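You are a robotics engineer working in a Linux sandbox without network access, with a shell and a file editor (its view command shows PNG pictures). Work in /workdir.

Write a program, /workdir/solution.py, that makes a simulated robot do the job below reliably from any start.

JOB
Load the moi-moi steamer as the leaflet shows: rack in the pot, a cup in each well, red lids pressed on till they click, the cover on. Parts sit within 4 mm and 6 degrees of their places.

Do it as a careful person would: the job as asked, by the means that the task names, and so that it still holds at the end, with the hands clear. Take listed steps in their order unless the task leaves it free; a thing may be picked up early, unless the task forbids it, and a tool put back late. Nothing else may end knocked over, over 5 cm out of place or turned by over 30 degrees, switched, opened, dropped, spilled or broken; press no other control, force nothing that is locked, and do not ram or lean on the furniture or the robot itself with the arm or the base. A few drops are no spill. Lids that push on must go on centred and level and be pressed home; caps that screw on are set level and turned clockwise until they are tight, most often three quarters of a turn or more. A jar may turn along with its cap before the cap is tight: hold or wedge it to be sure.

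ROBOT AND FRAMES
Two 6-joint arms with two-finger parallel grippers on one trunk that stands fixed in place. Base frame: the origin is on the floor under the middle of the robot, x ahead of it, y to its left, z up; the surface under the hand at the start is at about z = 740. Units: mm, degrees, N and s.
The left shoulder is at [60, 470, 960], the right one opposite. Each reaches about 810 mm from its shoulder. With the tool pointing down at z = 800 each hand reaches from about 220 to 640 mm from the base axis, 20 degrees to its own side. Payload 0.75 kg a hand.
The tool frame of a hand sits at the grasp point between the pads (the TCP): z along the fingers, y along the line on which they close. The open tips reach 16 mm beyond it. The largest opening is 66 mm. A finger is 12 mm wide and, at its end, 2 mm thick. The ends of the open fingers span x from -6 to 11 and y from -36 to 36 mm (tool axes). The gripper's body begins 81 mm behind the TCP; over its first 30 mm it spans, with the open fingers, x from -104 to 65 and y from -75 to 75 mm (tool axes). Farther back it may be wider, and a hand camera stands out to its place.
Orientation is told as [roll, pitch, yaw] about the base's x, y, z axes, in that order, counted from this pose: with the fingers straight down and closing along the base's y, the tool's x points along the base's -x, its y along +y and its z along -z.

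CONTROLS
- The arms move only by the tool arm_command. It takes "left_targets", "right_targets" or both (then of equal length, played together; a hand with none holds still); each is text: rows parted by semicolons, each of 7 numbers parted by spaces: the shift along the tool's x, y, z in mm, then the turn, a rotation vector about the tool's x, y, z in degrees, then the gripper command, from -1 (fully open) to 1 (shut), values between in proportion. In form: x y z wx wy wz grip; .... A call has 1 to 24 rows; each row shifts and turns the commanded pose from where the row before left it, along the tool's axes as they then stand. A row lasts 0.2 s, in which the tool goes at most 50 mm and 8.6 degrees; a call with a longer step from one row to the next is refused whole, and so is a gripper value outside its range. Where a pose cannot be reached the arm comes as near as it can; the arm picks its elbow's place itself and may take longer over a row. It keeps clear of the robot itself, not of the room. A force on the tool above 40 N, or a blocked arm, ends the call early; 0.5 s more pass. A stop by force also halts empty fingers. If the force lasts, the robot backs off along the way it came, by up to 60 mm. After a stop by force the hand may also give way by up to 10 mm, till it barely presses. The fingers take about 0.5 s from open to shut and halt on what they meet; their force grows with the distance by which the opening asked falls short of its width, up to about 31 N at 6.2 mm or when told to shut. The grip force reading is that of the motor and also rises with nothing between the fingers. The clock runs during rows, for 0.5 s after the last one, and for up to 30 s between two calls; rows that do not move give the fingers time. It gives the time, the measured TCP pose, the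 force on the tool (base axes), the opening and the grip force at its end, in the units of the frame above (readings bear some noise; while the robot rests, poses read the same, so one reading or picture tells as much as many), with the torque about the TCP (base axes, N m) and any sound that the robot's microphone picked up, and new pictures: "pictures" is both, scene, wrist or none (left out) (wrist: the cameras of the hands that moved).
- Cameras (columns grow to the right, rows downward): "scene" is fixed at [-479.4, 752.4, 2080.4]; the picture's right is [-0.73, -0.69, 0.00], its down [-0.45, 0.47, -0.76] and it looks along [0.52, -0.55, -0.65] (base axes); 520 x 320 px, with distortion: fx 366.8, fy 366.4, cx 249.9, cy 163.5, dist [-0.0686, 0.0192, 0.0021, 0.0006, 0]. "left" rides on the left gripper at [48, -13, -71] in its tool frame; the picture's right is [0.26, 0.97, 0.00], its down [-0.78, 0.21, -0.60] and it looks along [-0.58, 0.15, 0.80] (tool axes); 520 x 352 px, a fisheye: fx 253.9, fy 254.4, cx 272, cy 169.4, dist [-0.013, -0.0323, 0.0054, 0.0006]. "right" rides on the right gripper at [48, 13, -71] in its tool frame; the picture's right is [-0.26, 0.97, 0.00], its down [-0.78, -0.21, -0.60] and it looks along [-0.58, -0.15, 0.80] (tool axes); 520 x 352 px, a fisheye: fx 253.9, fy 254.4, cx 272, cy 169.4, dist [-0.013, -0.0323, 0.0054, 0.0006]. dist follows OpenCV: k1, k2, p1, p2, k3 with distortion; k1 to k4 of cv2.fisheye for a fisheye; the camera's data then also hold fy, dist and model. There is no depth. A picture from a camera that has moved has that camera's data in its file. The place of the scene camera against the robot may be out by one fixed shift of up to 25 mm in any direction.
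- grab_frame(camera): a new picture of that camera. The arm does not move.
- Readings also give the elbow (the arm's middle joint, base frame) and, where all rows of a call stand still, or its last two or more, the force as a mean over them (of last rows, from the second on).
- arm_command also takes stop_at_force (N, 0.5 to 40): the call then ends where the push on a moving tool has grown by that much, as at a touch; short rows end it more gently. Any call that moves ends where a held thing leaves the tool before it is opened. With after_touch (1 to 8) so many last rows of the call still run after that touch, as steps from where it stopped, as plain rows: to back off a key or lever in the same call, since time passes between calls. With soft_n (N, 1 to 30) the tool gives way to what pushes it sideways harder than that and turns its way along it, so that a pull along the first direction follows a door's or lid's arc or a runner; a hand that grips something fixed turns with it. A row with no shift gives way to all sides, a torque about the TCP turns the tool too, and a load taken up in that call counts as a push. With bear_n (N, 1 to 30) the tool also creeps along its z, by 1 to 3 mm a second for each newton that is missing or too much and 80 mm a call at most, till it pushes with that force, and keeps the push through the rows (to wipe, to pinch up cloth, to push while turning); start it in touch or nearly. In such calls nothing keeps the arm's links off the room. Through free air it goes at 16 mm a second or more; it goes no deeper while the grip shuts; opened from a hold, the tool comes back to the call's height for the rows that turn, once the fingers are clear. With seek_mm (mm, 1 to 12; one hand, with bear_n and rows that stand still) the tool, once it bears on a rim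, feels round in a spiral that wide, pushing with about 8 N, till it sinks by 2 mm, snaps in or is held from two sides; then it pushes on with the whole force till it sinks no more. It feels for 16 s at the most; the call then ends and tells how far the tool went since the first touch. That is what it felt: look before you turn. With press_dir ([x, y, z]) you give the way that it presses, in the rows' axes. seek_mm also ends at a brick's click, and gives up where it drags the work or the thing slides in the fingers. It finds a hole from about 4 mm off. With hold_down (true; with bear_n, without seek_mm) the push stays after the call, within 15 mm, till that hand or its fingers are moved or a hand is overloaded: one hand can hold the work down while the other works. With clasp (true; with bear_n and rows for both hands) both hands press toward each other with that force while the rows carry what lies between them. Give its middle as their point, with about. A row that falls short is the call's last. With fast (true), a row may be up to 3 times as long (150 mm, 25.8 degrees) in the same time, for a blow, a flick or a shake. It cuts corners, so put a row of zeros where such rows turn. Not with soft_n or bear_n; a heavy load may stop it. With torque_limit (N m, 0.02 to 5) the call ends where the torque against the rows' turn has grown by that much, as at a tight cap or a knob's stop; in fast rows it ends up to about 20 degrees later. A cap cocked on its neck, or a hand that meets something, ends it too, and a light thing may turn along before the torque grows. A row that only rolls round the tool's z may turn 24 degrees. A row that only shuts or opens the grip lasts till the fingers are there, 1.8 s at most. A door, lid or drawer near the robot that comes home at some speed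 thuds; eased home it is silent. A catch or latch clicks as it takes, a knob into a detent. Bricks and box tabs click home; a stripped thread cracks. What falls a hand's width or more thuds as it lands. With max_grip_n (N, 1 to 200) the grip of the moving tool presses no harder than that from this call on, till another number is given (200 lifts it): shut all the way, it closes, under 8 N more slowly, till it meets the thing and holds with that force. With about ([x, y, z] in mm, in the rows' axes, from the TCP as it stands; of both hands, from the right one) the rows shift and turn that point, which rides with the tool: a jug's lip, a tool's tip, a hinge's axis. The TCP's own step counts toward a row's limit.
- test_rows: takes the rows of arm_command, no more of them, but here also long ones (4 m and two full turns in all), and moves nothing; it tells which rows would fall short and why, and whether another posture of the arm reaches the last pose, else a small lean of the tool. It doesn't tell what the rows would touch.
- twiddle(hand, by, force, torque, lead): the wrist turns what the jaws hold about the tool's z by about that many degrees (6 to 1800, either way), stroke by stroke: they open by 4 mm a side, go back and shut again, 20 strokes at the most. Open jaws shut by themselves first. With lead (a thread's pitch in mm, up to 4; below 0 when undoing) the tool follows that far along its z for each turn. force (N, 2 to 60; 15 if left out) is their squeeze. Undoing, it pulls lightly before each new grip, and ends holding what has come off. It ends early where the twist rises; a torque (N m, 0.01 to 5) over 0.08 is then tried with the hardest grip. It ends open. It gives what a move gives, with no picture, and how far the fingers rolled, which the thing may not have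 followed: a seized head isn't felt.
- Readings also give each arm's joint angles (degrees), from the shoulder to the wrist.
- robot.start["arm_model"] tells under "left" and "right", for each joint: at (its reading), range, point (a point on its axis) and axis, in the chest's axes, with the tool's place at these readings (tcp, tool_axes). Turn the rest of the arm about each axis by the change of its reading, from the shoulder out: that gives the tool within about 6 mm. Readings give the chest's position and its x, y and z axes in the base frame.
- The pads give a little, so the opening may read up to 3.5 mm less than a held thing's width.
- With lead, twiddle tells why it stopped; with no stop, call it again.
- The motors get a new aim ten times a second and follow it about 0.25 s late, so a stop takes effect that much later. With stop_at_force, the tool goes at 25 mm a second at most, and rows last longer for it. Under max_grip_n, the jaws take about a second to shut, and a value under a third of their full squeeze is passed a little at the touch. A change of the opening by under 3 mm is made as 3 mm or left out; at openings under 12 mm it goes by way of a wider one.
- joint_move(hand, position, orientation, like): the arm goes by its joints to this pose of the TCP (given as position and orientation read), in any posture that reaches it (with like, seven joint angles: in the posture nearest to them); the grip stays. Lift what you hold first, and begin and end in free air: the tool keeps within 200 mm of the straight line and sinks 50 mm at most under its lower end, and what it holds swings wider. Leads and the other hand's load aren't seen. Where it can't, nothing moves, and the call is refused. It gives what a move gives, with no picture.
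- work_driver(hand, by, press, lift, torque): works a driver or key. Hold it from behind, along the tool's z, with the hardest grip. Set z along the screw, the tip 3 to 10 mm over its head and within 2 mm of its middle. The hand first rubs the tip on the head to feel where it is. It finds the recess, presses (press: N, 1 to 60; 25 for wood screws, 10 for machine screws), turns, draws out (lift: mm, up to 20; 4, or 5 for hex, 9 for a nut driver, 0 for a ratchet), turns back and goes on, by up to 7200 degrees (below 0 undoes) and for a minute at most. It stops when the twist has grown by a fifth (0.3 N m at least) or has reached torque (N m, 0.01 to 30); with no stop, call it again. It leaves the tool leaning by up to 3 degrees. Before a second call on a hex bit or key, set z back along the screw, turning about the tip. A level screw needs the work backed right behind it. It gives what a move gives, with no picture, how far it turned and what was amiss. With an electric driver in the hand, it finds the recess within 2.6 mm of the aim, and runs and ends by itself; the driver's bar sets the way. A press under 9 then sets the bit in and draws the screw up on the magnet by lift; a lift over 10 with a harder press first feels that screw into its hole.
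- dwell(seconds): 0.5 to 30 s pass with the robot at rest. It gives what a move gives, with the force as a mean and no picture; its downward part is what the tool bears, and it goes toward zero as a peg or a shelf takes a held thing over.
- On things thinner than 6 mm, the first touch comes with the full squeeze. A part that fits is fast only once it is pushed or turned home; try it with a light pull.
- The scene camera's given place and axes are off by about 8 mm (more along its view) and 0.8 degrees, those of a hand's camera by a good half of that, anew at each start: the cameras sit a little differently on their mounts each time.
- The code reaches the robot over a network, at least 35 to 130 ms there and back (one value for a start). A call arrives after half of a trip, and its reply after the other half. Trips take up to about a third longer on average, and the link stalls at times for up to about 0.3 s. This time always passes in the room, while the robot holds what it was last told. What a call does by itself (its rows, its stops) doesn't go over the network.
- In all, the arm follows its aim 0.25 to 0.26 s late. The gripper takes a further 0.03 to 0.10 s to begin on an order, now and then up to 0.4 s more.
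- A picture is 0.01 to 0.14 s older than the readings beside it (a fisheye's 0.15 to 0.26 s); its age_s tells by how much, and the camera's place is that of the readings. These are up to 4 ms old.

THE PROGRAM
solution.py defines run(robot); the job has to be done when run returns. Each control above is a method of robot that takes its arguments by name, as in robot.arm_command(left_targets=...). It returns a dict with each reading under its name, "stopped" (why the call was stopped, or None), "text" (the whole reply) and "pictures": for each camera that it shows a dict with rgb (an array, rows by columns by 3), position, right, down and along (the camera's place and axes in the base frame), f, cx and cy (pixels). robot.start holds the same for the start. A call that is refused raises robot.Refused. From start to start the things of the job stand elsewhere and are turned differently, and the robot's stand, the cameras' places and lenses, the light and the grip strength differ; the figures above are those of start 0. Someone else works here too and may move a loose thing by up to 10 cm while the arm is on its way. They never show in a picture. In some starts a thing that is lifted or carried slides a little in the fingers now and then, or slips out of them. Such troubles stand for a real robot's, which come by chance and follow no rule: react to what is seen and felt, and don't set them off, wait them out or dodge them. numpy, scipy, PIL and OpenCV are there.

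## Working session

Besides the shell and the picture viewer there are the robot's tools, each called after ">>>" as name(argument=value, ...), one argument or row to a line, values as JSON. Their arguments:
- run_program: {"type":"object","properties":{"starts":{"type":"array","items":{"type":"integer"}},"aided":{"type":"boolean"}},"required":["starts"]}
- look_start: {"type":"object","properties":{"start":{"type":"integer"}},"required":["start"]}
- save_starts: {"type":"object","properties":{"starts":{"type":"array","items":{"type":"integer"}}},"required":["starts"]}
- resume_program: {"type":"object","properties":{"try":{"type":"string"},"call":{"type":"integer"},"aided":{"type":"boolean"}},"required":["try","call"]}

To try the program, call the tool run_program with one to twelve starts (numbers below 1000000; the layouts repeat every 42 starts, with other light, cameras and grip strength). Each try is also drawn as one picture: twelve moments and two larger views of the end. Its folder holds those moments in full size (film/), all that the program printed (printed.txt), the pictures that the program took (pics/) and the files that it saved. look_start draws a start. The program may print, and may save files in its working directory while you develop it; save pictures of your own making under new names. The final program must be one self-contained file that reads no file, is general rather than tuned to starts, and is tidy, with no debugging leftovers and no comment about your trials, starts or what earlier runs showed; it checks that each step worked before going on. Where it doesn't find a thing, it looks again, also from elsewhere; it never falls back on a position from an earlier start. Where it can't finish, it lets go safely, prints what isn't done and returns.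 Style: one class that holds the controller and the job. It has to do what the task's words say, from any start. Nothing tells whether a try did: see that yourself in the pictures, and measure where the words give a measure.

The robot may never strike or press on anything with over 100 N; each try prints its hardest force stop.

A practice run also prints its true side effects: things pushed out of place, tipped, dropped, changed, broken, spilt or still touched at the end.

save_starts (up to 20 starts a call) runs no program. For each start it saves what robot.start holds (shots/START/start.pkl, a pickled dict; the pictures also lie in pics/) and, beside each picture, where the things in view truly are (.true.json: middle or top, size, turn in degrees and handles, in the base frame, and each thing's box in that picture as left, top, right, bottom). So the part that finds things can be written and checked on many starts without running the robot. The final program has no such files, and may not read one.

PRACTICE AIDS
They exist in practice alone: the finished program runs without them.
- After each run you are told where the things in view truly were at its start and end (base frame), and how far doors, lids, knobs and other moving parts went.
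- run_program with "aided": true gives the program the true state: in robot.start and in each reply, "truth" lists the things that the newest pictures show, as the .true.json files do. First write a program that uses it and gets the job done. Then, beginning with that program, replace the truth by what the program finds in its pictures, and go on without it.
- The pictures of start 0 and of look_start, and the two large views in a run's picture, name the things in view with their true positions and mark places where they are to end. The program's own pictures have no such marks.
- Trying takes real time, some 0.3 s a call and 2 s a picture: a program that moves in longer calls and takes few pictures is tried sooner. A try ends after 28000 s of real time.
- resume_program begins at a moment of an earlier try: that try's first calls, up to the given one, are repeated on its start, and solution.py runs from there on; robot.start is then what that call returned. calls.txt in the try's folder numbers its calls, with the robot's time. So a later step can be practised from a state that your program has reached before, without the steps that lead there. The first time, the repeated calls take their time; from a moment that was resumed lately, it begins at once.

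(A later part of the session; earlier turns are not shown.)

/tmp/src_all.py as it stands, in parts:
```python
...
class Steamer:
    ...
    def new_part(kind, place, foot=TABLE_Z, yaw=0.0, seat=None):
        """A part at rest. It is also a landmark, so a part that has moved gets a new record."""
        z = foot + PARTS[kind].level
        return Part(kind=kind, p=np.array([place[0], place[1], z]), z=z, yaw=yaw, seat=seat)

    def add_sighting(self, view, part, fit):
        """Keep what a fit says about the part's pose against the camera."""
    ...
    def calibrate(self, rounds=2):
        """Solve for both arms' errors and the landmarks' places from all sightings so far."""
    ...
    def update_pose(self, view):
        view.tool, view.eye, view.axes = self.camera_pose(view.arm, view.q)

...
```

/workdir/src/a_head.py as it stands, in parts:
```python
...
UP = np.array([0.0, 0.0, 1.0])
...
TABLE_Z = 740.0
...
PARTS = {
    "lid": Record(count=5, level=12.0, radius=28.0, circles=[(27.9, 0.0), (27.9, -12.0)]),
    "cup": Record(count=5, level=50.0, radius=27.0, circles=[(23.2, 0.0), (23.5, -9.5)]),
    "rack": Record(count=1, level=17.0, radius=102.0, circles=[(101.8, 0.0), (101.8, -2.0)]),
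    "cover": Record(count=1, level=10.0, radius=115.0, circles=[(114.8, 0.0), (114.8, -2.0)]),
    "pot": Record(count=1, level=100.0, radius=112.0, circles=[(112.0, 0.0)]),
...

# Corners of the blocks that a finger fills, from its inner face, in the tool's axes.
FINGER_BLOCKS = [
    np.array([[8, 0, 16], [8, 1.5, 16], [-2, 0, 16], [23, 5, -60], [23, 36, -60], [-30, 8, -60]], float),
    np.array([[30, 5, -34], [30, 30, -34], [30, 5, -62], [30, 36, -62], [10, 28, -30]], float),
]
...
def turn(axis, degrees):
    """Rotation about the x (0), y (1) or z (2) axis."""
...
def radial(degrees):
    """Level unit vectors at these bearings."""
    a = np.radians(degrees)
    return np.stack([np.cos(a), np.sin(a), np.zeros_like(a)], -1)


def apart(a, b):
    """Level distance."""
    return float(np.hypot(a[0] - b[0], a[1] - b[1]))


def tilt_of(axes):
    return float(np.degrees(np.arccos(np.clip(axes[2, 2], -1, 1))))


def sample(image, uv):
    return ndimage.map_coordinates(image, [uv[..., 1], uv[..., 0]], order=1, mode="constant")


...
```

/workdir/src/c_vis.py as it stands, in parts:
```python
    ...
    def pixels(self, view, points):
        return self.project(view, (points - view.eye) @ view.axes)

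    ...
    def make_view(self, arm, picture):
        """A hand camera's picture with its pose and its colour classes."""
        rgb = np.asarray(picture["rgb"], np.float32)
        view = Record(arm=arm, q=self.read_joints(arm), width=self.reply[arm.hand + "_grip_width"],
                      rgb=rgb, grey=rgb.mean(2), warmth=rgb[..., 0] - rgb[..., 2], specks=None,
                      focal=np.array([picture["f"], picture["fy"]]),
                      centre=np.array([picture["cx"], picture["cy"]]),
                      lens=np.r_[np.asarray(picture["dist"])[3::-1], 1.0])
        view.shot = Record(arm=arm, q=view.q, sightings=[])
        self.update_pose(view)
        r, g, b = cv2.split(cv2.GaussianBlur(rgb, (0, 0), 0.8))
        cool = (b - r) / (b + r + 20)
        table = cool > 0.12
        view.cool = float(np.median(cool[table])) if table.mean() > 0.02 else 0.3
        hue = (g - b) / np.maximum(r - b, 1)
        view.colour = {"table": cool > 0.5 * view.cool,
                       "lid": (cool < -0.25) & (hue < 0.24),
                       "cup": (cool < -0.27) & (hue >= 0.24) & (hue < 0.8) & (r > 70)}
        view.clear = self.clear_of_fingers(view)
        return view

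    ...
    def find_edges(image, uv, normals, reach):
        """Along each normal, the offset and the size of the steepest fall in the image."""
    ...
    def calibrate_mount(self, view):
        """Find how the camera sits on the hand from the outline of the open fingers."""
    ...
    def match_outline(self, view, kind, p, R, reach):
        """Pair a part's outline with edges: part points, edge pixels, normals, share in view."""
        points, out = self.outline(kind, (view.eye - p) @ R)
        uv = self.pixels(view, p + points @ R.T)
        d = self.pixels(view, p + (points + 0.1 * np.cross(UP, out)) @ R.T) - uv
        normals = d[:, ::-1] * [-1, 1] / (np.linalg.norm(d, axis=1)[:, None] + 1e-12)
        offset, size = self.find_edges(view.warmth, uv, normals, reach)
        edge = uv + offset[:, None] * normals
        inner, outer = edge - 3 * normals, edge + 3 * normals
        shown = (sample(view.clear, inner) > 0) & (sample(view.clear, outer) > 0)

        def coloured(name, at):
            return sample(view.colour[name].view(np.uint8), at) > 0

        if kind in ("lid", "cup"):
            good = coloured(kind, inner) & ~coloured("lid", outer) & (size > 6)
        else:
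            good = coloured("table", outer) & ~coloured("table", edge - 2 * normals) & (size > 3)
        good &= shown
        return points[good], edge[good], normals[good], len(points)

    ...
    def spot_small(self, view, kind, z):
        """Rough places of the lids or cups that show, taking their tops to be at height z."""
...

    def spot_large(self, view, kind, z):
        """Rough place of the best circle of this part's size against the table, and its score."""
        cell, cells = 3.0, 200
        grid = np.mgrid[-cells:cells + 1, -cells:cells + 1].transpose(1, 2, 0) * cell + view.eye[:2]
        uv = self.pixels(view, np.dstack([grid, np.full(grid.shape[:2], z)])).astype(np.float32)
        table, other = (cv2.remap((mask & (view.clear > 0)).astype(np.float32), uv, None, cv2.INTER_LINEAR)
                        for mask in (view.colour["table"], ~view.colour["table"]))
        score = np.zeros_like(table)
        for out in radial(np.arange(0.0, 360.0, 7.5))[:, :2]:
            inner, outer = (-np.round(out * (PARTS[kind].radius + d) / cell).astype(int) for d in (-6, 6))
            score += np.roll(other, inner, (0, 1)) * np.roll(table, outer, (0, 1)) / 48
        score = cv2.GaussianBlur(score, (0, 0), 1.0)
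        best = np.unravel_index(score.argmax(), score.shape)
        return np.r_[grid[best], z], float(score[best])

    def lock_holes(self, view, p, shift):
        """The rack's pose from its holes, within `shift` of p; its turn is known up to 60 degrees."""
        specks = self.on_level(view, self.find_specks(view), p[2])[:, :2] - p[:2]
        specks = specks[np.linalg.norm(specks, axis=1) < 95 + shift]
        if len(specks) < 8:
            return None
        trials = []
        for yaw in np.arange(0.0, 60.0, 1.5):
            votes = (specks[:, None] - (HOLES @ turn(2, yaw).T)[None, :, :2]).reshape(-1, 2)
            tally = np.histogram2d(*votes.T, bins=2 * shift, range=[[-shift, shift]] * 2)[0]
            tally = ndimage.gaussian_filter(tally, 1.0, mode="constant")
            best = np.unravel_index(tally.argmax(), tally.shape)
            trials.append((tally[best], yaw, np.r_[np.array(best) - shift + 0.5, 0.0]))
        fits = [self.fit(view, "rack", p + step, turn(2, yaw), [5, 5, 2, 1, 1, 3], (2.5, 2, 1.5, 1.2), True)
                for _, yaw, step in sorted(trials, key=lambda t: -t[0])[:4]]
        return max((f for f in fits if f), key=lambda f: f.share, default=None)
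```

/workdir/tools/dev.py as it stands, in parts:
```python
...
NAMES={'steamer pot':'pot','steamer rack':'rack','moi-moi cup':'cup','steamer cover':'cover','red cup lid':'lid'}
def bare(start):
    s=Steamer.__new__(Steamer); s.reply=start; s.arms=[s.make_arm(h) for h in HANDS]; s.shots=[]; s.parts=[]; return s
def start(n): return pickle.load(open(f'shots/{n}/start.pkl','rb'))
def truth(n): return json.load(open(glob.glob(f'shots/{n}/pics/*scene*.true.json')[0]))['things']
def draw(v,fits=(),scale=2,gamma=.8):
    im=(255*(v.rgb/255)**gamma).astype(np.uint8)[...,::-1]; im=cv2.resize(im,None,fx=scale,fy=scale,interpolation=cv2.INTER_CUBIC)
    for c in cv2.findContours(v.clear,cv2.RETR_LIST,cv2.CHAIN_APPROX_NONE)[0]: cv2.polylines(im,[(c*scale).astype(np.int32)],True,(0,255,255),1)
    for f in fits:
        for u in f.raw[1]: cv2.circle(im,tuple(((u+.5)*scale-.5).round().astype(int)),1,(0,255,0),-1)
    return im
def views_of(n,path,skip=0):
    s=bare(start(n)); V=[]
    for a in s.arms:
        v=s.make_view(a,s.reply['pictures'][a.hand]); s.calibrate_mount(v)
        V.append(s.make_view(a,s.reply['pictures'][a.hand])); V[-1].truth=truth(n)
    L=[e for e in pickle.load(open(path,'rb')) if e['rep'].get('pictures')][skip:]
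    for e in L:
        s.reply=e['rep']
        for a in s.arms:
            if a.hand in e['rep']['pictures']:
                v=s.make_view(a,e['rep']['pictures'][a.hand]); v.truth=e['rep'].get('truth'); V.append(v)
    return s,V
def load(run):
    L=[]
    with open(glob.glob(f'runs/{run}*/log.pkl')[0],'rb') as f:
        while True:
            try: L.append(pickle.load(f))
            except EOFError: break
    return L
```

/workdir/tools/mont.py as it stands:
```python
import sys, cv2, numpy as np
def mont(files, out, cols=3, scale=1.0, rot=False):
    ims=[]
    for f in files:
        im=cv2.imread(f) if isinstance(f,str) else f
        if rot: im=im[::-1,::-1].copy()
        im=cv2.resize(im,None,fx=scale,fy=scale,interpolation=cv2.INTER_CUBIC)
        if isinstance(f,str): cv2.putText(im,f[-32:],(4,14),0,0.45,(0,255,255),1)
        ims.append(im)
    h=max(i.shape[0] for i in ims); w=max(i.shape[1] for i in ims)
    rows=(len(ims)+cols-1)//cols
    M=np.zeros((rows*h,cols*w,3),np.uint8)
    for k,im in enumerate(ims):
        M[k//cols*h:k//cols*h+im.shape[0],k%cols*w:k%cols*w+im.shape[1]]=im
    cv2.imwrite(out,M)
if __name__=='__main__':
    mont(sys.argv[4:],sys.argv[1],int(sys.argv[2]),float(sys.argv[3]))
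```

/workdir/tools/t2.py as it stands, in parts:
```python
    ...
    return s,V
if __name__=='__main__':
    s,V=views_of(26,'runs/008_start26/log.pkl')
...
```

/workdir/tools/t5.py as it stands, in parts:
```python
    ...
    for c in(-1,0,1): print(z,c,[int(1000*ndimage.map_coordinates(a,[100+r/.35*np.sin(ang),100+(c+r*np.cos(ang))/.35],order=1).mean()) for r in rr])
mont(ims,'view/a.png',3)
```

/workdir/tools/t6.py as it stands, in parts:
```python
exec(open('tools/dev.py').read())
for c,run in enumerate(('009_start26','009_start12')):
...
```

```bash
cd /workdir; python3 - <<'E'
p='/workdir/src/c_vis.py'; s=open(p).read()
a=s.index("    def spot_large("); b=s.index("    def lock_holes(")
s=s[:a]+'''    def from_above(self, view, mask, z):
        """A mask of the picture, laid onto the table's grid at height z."""
        uv = self.pixels(view, GRID + z * UP).astype(np.float32)
        return cv2.remap((mask & (view.clear > 0)).astype(np.float32), uv, None, cv2.INTER_LINEAR)

    def spot_large(self, views, kind, foot=TABLE_Z):
        """Score, on the table's grid, of a circle of this part's size against the table."""
        z, radius = foot + PARTS[kind].level, PARTS[kind].radius
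        score = np.zeros(GRID.shape[:2], np.float32)
        for view in views:
            near = np.linalg.norm(GRID[..., :2] - view.eye[:2], axis=2) < 2.0 * (view.eye[2] - z) + 50
            table, other = (self.from_above(view, mask, z) * near
                            for mask in (view.colour["table"], ~view.colour["table"]))
            for out in radial(np.arange(0.0, 360.0, 7.5))[:, :2]:
                inner, outer = (-np.round(out * (radius + d) / CELL).astype(int) for d in (-6, 6))
                score += np.roll(other, inner, (0, 1)) * np.roll(table, outer, (0, 1)) / 48
        return cv2.GaussianBlur(score, (0, 0), 1.0)

'''+s[b:]
open(p,'w').write(s)
p='/workdir/src/a_head.py'; s=open(p).read()
s=s.replace("# Corners of the blocks",'''CELL = 4.0
GRID = np.mgrid[0:1000:CELL, -900:900:CELL, 0:1].reshape(3, 250, 450).transpose(1, 2, 0)

# Corners of the blocks''')
s=s.replace("np.array([[30, 5, -34], [30, 30, -34], [30, 5, -62], [30, 36, -62], [10, 28, -30]], float),","np.array([[19, 24, -36], [24, 39, -48], [24, 41, -62], [24, 5, -62], [0, 41, -62], [-35, 20, -80]], float),")
open(p,'w').write(s)
E
cat > src/f_map.py <<'E'

    # ------------------------------------------------------------------ finding things

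    def fresh_view(self, arm):
        view = self.make_view(arm, self.reply["pictures"][arm.hand])
        self.shots.append(view.shot)
        return view

    def find_small(self, view, leeway):
        """Fits of all lids and cups that stand on the table in this picture."""
        fits = []
        for kind in ("lid", "cup"):
            z = TABLE_Z + PARTS[kind].level
            for p in self.spot_small(view, kind, z):
                fit = self.fit(view, kind, p, np.eye(3), [12, 12, leeway, leeway / 5, leeway / 5, 1],
                               self.reaches_for(view, p, 9.0))
                if (fit and fit.share > 0.55 and fit.agree > 0.8 and abs(fit.p[2] - z) < 3 * leeway
                        and tilt_of(fit.R) < 3 + leeway / 2):
                    fits.append(fit)
        return fits

    @staticmethod
    def reaches_for(view, p, doubt):
        """Narrowing search widths, in pixels, for a part whose place is in doubt by so many mm."""
        first = float(np.clip(doubt * view.focal[0] / np.linalg.norm(p - view.eye), 3, 16).round())
        return [first] + [r for r in (8, 5, 3) if r < first] + [2]

    def refit(self, view, kind, p, doubt=4.0, R=np.eye(3), leeway=1.5, holes=False):
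        """Fit a part that should stand near p; None if the picture does not bear it out."""
        ray = (p - view.eye) @ view.axes
        if np.linalg.norm(ray) > 650 or ray[2] < 0.3 * np.linalg.norm(ray) - PARTS[kind].radius:
            return None
        fit = self.fit(view, kind, p, R, [doubt, doubt, leeway, leeway / 2, leeway / 2, 3],
                       self.reaches_for(view, p, doubt if holes else 1.5 * doubt), holes)
        least = 0.1 if holes else 0.3 if kind in ("lid", "cup") else 0.2
        if (fit and fit.share > least and fit.agree > 0.7 and apart(fit.p, p) < 3 * doubt
                and abs(fit.p[2] - p[2]) < 3 * leeway):
            return fit
        return None

    def gather_small(self, views, leeway):
        """Group the lids and cups seen in these pictures, calibrating along the way."""
        parts = []
        for view in views:
            view.shot.sightings = []
        for view in views:
            self.update_pose(view)
            for fit in self.find_small(view, leeway):
                same = [part for part in parts if part.kind == fit.kind and apart(part.p, fit.p) < 38]
                if not same:
                    parts.append(self.new_part(fit.kind, fit.p))
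                self.add_sighting(view, min(same or parts[-1:], key=lambda part: apart(part.p, fit.p)), fit)
            self.calibrate()
        return parts

    def find_large(self, views, kinds):
        """Find these large parts on the table; they do not overlap each other or the known ones."""
        found = []
        for view in views:
            self.update_pose(view)
        scores = {kind: self.spot_large(views, kind) for kind in kinds}
        for _ in range(2 * len(kinds)):
            for kind, score in scores.items():
                for other in self.parts + found:
                    if other.kind != kind and not other.seat:
                        score[np.linalg.norm(GRID[..., :2] - other.p[:2], axis=2)
                              < PARTS[kind].radius + PARTS[other.kind].radius - 15] = 0
            if not scores:
                break
            kind = max(scores, key=lambda k: scores[k].max())
            part = self.new_part(kind, GRID[np.unravel_index(scores[kind].argmax(), scores[kind].shape)])
            fits = [(view, self.refit(view, kind, part.p, 5.0, leeway=3.0)) for view in views]
            if sum(fit.share for _, fit in fits if fit) > 0.35:
                found.append(part)
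                del scores[kind]
                for view, fit in fits:
                    if fit:
                        self.add_sighting(view, part, fit)
            else:
                scores[kind][np.linalg.norm(GRID[..., :2] - part.p[:2], axis=2) < 25] = 0
        self.calibrate()
        return found
E
cat > tools/t7.py <<'E'
exec(open('tools/dev.py').read())
def survey_views(run):
    L=load(run); s=bare(L[0]['rep']); V=[]
    for a in s.arms:
        s.calibrate_mount(s.make_view(a,s.reply['pictures'][a.hand])); V.append(s.fresh_view(a))
    for e in L[1:]:
        s.reply=e['rep']
        for a in s.arms:
            if a.hand in (e['rep'].get('pictures') or {}): V.append(s.fresh_view(a))
    return s,V
def report(s,n):
    T=truth(n%42); out=[]
    for p in s.parts:
        t=min((t for t in T if NAMES[t['name']]==p.kind),key=lambda t:apart(t['centre'],p.p)); m=[x.misfit for sh in s.shots for x in sh.sightings if x.part is p]
        out.append('%s%s n%d m%.1f/%.1f'%(p.kind,(p.p[:2]-t['centre'][:2]).round(1),len(m),np.median(m),max(m)))
    print('; '.join(out))
if __name__=='__main__':
  for n in(0,12,26,33):
    s,V=survey_views(f'009_start{n}'); t=time.time()
    for a in s.arms: s.gather_small([v for v in V if v.arm is a],15)
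    s.parts=s.gather_small(V,3); t1=time.time()
    s.parts+=s.find_large(V,['pot','rack','cover'])
    print(n,round(t1-t,1),round(time.time()-t1,1),[a.errors[:6] for a in s.arms]); report(s,n)
    if n==26:
        for v in V: s.update_pose(v)
        mont([draw(v,[f for f in (s.refit(v,p.kind,p.p) for p in s.parts) if f],1) for v in V[2:]],'view/a.png',4,.85)
E
python3 tools/t7.py
```

```text
0 1.0 0.9 [array([-0.01, -0.36,  0.22, -0.22, -1.23, -1.82]), array([ 1.23,  0.29, -0.17, -2.86, -0.84,  0.89])]
lid[2.7 0.1] n8 m2.0/4.1; cup[2.8 2. ] n1 m3.6/3.6; cup[3.  1.8] n3 m3.5/4.7; cup[2.  0.8] n5 m2.2/3.9; lid[ 4.5 -0.6] n5 m1.4/2.1; lid[ 2.8 -0.9] n7 m2.2/4.4; lid[ 1.8 -0.1] n3 m1.8/2.2; cup[-0.2  1.5] n3 m2.6/4.8; cup[1.5 1.1] n3 m2.5/4.5; cup[3.6 0.9] n1 m3.3/3.3; lid[5.3 0.9] n1 m0.7/0.7; cover[3.  0.8] n5 m1.2/2.4; rack[0.2 1. ] n6 m2.7/4.4; pot[2.6 2. ] n8 m2.0/2.5
12 1.2 0.9 [array([-0.86, -0.45,  0.12,  2.29, -0.09, -1.88]), array([-0.04, -0.22,  0.29,  0.29, -0.66,  0.23])]
lid[ 1.1 -0.1] n5 m1.7/2.8; lid[ 2.  -0.8] n9 m1.8/3.1; cup[-0.2 -0.3] n3 m0.8/1.1; cup[ 1.1 -0.7] n7 m1.7/3.6; cup[ 1.7 -1.6] n4 m1.4/2.8; cup[ 1.9 -1.4] n5 m2.8/5.0; lid[ 1.7 -1. ] n5 m2.3/3.0; lid[1.7 0.1] n8 m1.6/2.9; cup[ 0.4 -0.8] n4 m2.3/3.7; lid[ 2.2 -0.4] n4 m1.9/3.0; cover[ 0.4 -0.2] n6 m1.5/2.0; rack[-0.4  0.4] n3 m0.8/1.0; pot[ 0.2 -0.6] n8 m1.2/3.5
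26 1.1 0.9 [array([ 1.24,  0.02, -0.39, -3.82,  2.02,  1.51]), array([ 1.4 ,  0.14, -0.28, -3.22,  1.39, -1.35])]
lid[-4.6 -0.2] n9 m1.8/2.7; lid[-5.7  0.4] n7 m1.3/1.9; lid[-5.3  1.4] n5 m1.7/2.2; cup[-5.5  3.1] n2 m1.4/1.9; lid[-3.5 -0.5] n6 m1.1/2.0; cup[-4.9  2.6] n2 m3.3/4.3; cup[-5.9  3. ] n3 m2.1/2.9; cup[-7.2  2.9] n2 m1.2/1.3; cup[-5.7  2.3] n4 m1.0/3.0; lid[-4.1  1.3] n3 m1.5/1.7; cover[-5.4  1.1] n6 m1.5/1.7; rack[-6.6  2.8] n6 m1.7/2.8; pot[-5.2  2.4] n7 m1.9/2.4
33 1.1 0.9 [array([ 0.9 , -0.3 ,  0.39, -1.65, -0.28,  0.23]), array([ 1.45, -0.31,  0.23, -3.98,  1.43,  3.04])]
cup[-3.2 -0.6] n5 m2.1/5.4; cup[-5.3 -1.2] n3 m5.7/5.8; lid[-6.2 -1.7] n7 m1.3/2.0; lid[-5.9 -2.2] n6 m1.7/2.8; cup[-3.1 -1.2] n4 m3.0/4.5; cup[-5.5 -2.4] n2 m3.5/3.9; lid[-7.9 -2.2] n1 m2.3/2.3; lid[-6.4 -1.9] n5 m1.9/3.8; cup[-2.5 -2.1] n2 m3.8/6.6; lid[-5.8 -1.6] n4 m2.3/2.4; lid[-7.  -2.3] n4 m2.4/2.5; rack[-6.7 -1.7] n6 m3.1/4.1; cover[-6.1 -1.4] n6 m1.6/1.9; pot[-6.1 -1.2] n5 m2.1/2.8
```

View /workdir/view/a.png

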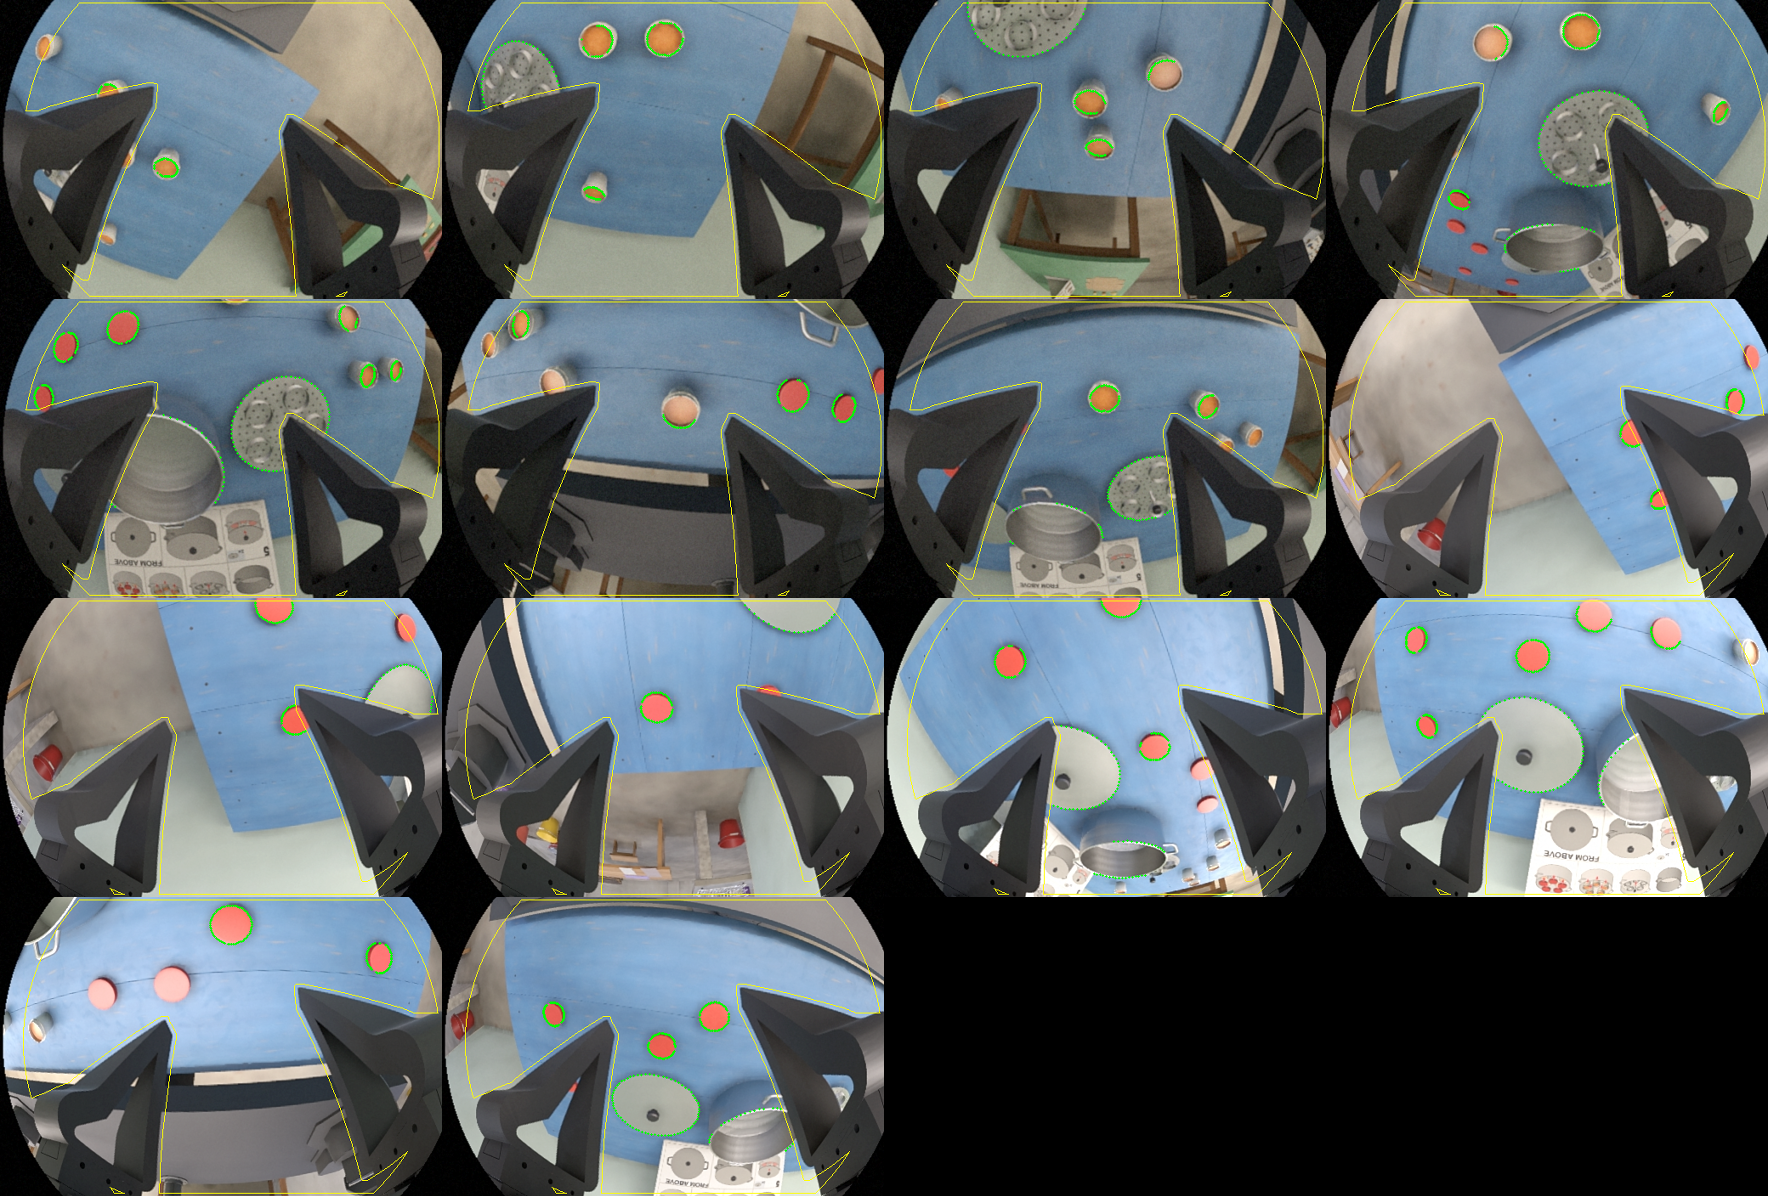

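```bash
cd /workdir; sed -i 's/^            self.calibrate()\n        return parts//' src/f_map.py; python3 - <<'E'
p='/workdir/src/f_map.py'; s=open(p).read()
s=s.replace("""            self.calibrate()
        return parts""","""            if leeway > 5 or view is views[-1]:
                self.calibrate()
        return parts""")
open(p,'w').write(s)
E
cat > tools/t8.py <<'E'
exec(open('tools/t7.py').read().split("if __name__")[0])
S={'lid':[],'cup':[],'wall':[],'table':[]}
def add(k,v,uv):
    if sample(v.clear,uv[None])[0]>0:
        c=cv2.GaussianBlur(v.rgb,(0,0),.8)[int(round(uv[1])),int(round(uv[0]))]; S[k].append(c)
for n in(0,12,26,33):
    s,V=survey_views(f'009_start{n}')
    for a in s.arms: s.gather_small([v for v in V if v.arm is a],15)
    s.parts=s.gather_small(V,3)
    for v in V:
        s.update_pose(v)
        for p in s.parts:
            d=p.p-v.eye
            if (d@v.axes)[2]>50 and np.hypot(*d[:2])<-d[2]*1.3 and s.fit(v,p.kind,p.p,np.eye(3),[1]*6,(3,)) is not None or np.hypot(*d[:2])<-d[2]*.4:
                add(p.kind,v,s.pixels(v,p.p-UP*9.5*(p.kind=='cup')))
                add('table',v,s.pixels(v,np.r_[p.p[:2]+[0,55],740]))
for n in range(40):
    st=start(n); s=bare(st)
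    for a in s.arms:
        v=s.make_view(a,st['pictures'][a.hand])
        for t in json.load(open(f'shots/{n}/pics/000_{a.hand}.true.json'))['things']:
            k=NAMES.get(t['name'])
            if k in('lid',) and 'box' in t and t['box'][2]-t['box'][0]>20 and min(t['box'])>3:
                b=t['box']; add(k,v,np.array([b[0]+b[2],b[1]+b[3]])/2)
for k,c in S.items():
    if not c: continue
    c=np.array(c); r,g,b=c.T; cool=(b-r)/(b+r+20); hue=(g-b)/np.maximum(r-b,1); i=np.argsort(-cool if k!='table' else cool)
    print(k,len(c),np.percentile(cool,[0,5,50,95,100]),np.percentile(hue[cool<-.03],[0,2,50,98,100]) if k!='table' else '')
    print([(c[j].round().astype(int).tolist(),round(float(cool[j]),2),round(float(hue[j]),2)) for j in i[:16]])
E
python3 tools/t8.py
```

```text
lid 298 [-0.58 -0.56 -0.46 -0.3  -0.15] [-0.1   0.    0.09  0.14  0.2 ]
[([254, 194, 185], -0.15, 0.13), ([255, 172, 176], -0.17, -0.06), ([255, 184, 173], -0.18, 0.13), ([255, 175, 172], -0.19, 0.04), ([255, 163, 163], -0.21, 0.0), ([255, 164, 151], -0.24, 0.12), ([197, 107, 115], -0.25, -0.1), ([255, 156, 149], -0.25, 0.07), ([203, 109, 116], -0.26, -0.08), ([255, 160, 146], -0.26, 0.13), ([243, 151, 136], -0.27, 0.13), ([253, 148, 137], -0.28, 0.1), ([255, 148, 138], -0.28, 0.09), ([222, 123, 118], -0.29, 0.04), ([246, 136, 131], -0.29, 0.05), ([254, 150, 134], -0.3, 0.14)]
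cup 89 [-0.57 -0.56 -0.47 -0.32 -0.22] [0.35 0.36 0.44 0.59 0.69]
[([253, 205, 158], -0.22, 0.5), ([255, 224, 157], -0.23, 0.69), ([207, 156, 118], -0.26, 0.43), ([253, 190, 138], -0.28, 0.45), ([231, 163, 115], -0.32, 0.42), ([217, 145, 107], -0.32, 0.35), ([235, 167, 114], -0.33, 0.44), ([255, 201, 122], -0.33, 0.59), ([216, 145, 103], -0.33, 0.37), ([224, 156, 105], -0.34, 0.43), ([224, 148, 106], -0.34, 0.36), ([213, 140, 98], -0.35, 0.37), ([249, 175, 115], -0.35, 0.45), ([220, 144, 100], -0.35, 0.37), ([224, 145, 101], -0.36, 0.36), ([255, 194, 115], -0.36, 0.57)]
table 196 [-0.56 -0.37  0.23  0.28  0.3 ] 
[([156, 88, 37], -0.56, 0.42), ([201, 113, 52], -0.54, 0.41), ([162, 90, 42], -0.54, 0.4), ([195, 114, 56], -0.52, 0.42), ([170, 95, 48], -0.51, 0.39), ([202, 117, 59], -0.51, 0.41), ([197, 116, 64], -0.47, 0.39), ([253, 165, 87], -0.46, 0.47), ([228, 147, 91], -0.4, 0.41), ([144, 91, 59], -0.38, 0.38), ([144, 93, 63], -0.36, 0.37), ([181, 118, 85], -0.33, 0.34), ([141, 94, 70], -0.31, 0.33), ([189, 137, 101], -0.29, 0.41), ([148, 118, 95], -0.2, 0.42), ([109, 93, 81], -0.13, 0.43)]
```

```bash
cd /workdir; python3 - <<'E'
p='/workdir/src/c_vis.py'; s=open(p).read()
s=s.replace('''"lid": (cool < -0.25) & (hue < 0.24),''','''"lid": (cool < -0.1) & (hue < 0.25) & (r > 50),''')
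s=s.replace('''"cup": (cool < -0.27) & (hue >= 0.24) & (hue < 0.8) & (r > 70)}''','''"cup": (cool < -0.15) & (hue >= 0.25) & (hue < 0.85) & (r > 60)}''')
s=s.replace('''offset, size = self.find_edges(view.warmth, uv, normals, reach)''','''offset, size = self.find_edges(np.maximum(view.warmth, 0) if kind == "cup" else view.warmth,
                                       uv, normals, reach)''')
open(p,'w').write(s)
E
python3 tools/t7.py; cat > tools/t9.py <<'E'
exec(open('tools/t7.py').read().split("if __name__")[0])
acc={z:[0,0] for z in(75,82,89)}; ims=[]
for n in(0,12,26,33):
    s,V=survey_views(f'009_start{n}')
    for a in s.arms: s.gather_small([v for v in V if v.arm is a],15)
    s.parts=s.gather_small(V,3); s.parts+=s.find_large(V,['pot','rack','cover'])
    pot=[p for p in s.parts if p.kind=='pot'][0]; yaw=[t['yaw'] for t in truth(n) if 'pot' in t['name']][0]
    g=np.mgrid[-160:-100:.25,-60:60:.25].transpose(1,2,0); T=0;C=0
    G=np.mgrid[0:1000:4.,-900:900:4.]
    for v in V:
        s.update_pose(v); T=T+s.from_above(v,v.colour['table'],740)
        for z in acc:
            w=np.dstack([g,np.full(g.shape[:2],740+z)])@turn(2,yaw).T+pot.p*[1,1,0]
            if np.linalg.norm(w[120,240]-v.eye)>380: continue
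            uv=s.pixels(v,w); m=sample(v.clear,uv)>0
            acc[z][0]=acc[z][0]+m*sample((~v.colour['table']).astype(np.float32),uv); acc[z][1]=acc[z][1]+m
    ims.append(cv2.cvtColor((255*np.minimum(T,2)/2).astype(np.uint8)[::-1,::-1],cv2.COLOR_GRAY2BGR))
for z in acc:
    im=cv2.cvtColor((255*acc[z][0]/np.maximum(acc[z][1],1)).astype(np.uint8),cv2.COLOR_GRAY2BGR); im[::40,::4]=(0,0,255); im[::4,::40]=(0,0,255); ims.append(im)
mont(ims,'view/a.png',4,.9)
E
python3 tools/t9.py
```

```text
0 1.0 0.9 [array([-0.05, -0.41,  0.34, -0.19, -1.32, -1.86]), array([ 1.21,  0.24, -0.17, -2.86, -0.85,  0.89])]
lid[2.8 0. ] n8 m2.0/4.0; cup[-0.1  1.4] n4 m2.2/3.3; cup[2.3 1.4] n6 m3.3/4.5; cup[1.9 0.9] n6 m2.1/4.7; lid[ 4.5 -0.7] n5 m1.3/1.8; lid[ 2.9 -1. ] n7 m2.3/3.9; lid[ 1.9 -0.2] n3 m1.8/2.2; cup[1.4 0.9] n5 m2.7/3.1; cup[3.3 1.1] n1 m2.9/2.9; lid[5.5 0.8] n2 m1.0/1.3; cover[3.1 0.7] n5 m1.2/2.5; rack[0.1 0.9] n6 m2.7/4.7; pot[2.7 2. ] n8 m2.1/2.8
12 1.1 0.9 [array([-0.85, -0.5 ,  0.17,  2.29, -0.11, -1.88]), array([-0.01, -0.29,  0.38,  0.3 , -0.68,  0.19])]
lid[0.8 0.2] n5 m1.8/2.9; lid[ 1.8 -0.6] n9 m1.9/3.2; cup[-0.4 -0.1] n5 m1.0/1.6; cup[ 0.9 -0.5] n7 m1.7/2.6; cup[ 1.5 -1.2] n7 m1.6/4.2; cup[ 1.3 -1.2] n5 m2.2/2.3; lid[ 1.8 -0.7] n5 m2.3/3.1; lid[1.5 0.4] n8 m1.8/3.1; cup[ 0.2 -0.5] n7 m1.8/5.2; lid[2.3 0.2] n4 m1.9/3.1; cover[0.3 0.3] n6 m1.5/1.8; rack[-0.7  0.4] n3 m0.8/1.1; pot[-0.2 -0.3] n8 m1.2/3.4
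26 1.0 0.9 [array([ 1.23,  0.05, -0.3 , -3.81,  1.9 ,  1.44]), array([ 1.32,  0.31, -0.5 , -3.22,  1.42, -1.29])]
lid[-4.2 -0.7] n9 m1.7/2.7; lid[-5.7  0.3] n9 m1.6/2.9; lid[-5.4  1.3] n8 m1.7/2.6; cup[-5.9  2.5] n6 m2.0/2.4; cup[-5.6  2.2] n5 m2.1/6.1; cup[-4.8  2.4] n4 m3.3/7.3; lid[-3.5 -0.8] n6 m1.2/2.4; cup[-6.8  2.9] n3 m1.3/1.9; cup[-5.4  1.8] n5 m1.0/2.9; lid[-4.2  0.3] n3 m1.5/1.8; cover[-5.   0.2] n6 m1.6/1.9; rack[-6.5  2.2] n6 m1.9/4.1; pot[-5.1  2. ] n6 m1.8/2.5
33 1.0 0.9 [array([ 0.95, -0.7 ,  0.41, -1.68, -0.35,  0.22]), array([ 1.34, -0.32,  0.21, -4.02,  1.43,  3.06])]
cup[-4.  -2.8] n3 m2.2/3.6; cup[-3.1 -0.9] n5 m1.2/4.0; cup[-4.8 -1.8] n7 m2.4/4.0; lid[-6.5 -3.3] n5 m2.4/2.4; lid[-6.6 -2.7] n7 m1.7/2.1; lid[-5.8 -3.2] n5 m1.8/2.8; cup[-2.5 -1.3] n3 m1.7/2.5; lid[-6.  -2.8] n5 m1.9/3.8; cup[-2.8 -1.8] n2 m1.3/1.5; lid[-6.9 -3.1] n4 m2.3/2.4; rack[-5.9 -2.7] n6 m2.4/3.5; cover[-6.2 -3. ] n6 m1.5/1.7; pot[-5.5 -2.9] n5 m2.2/2.4
```

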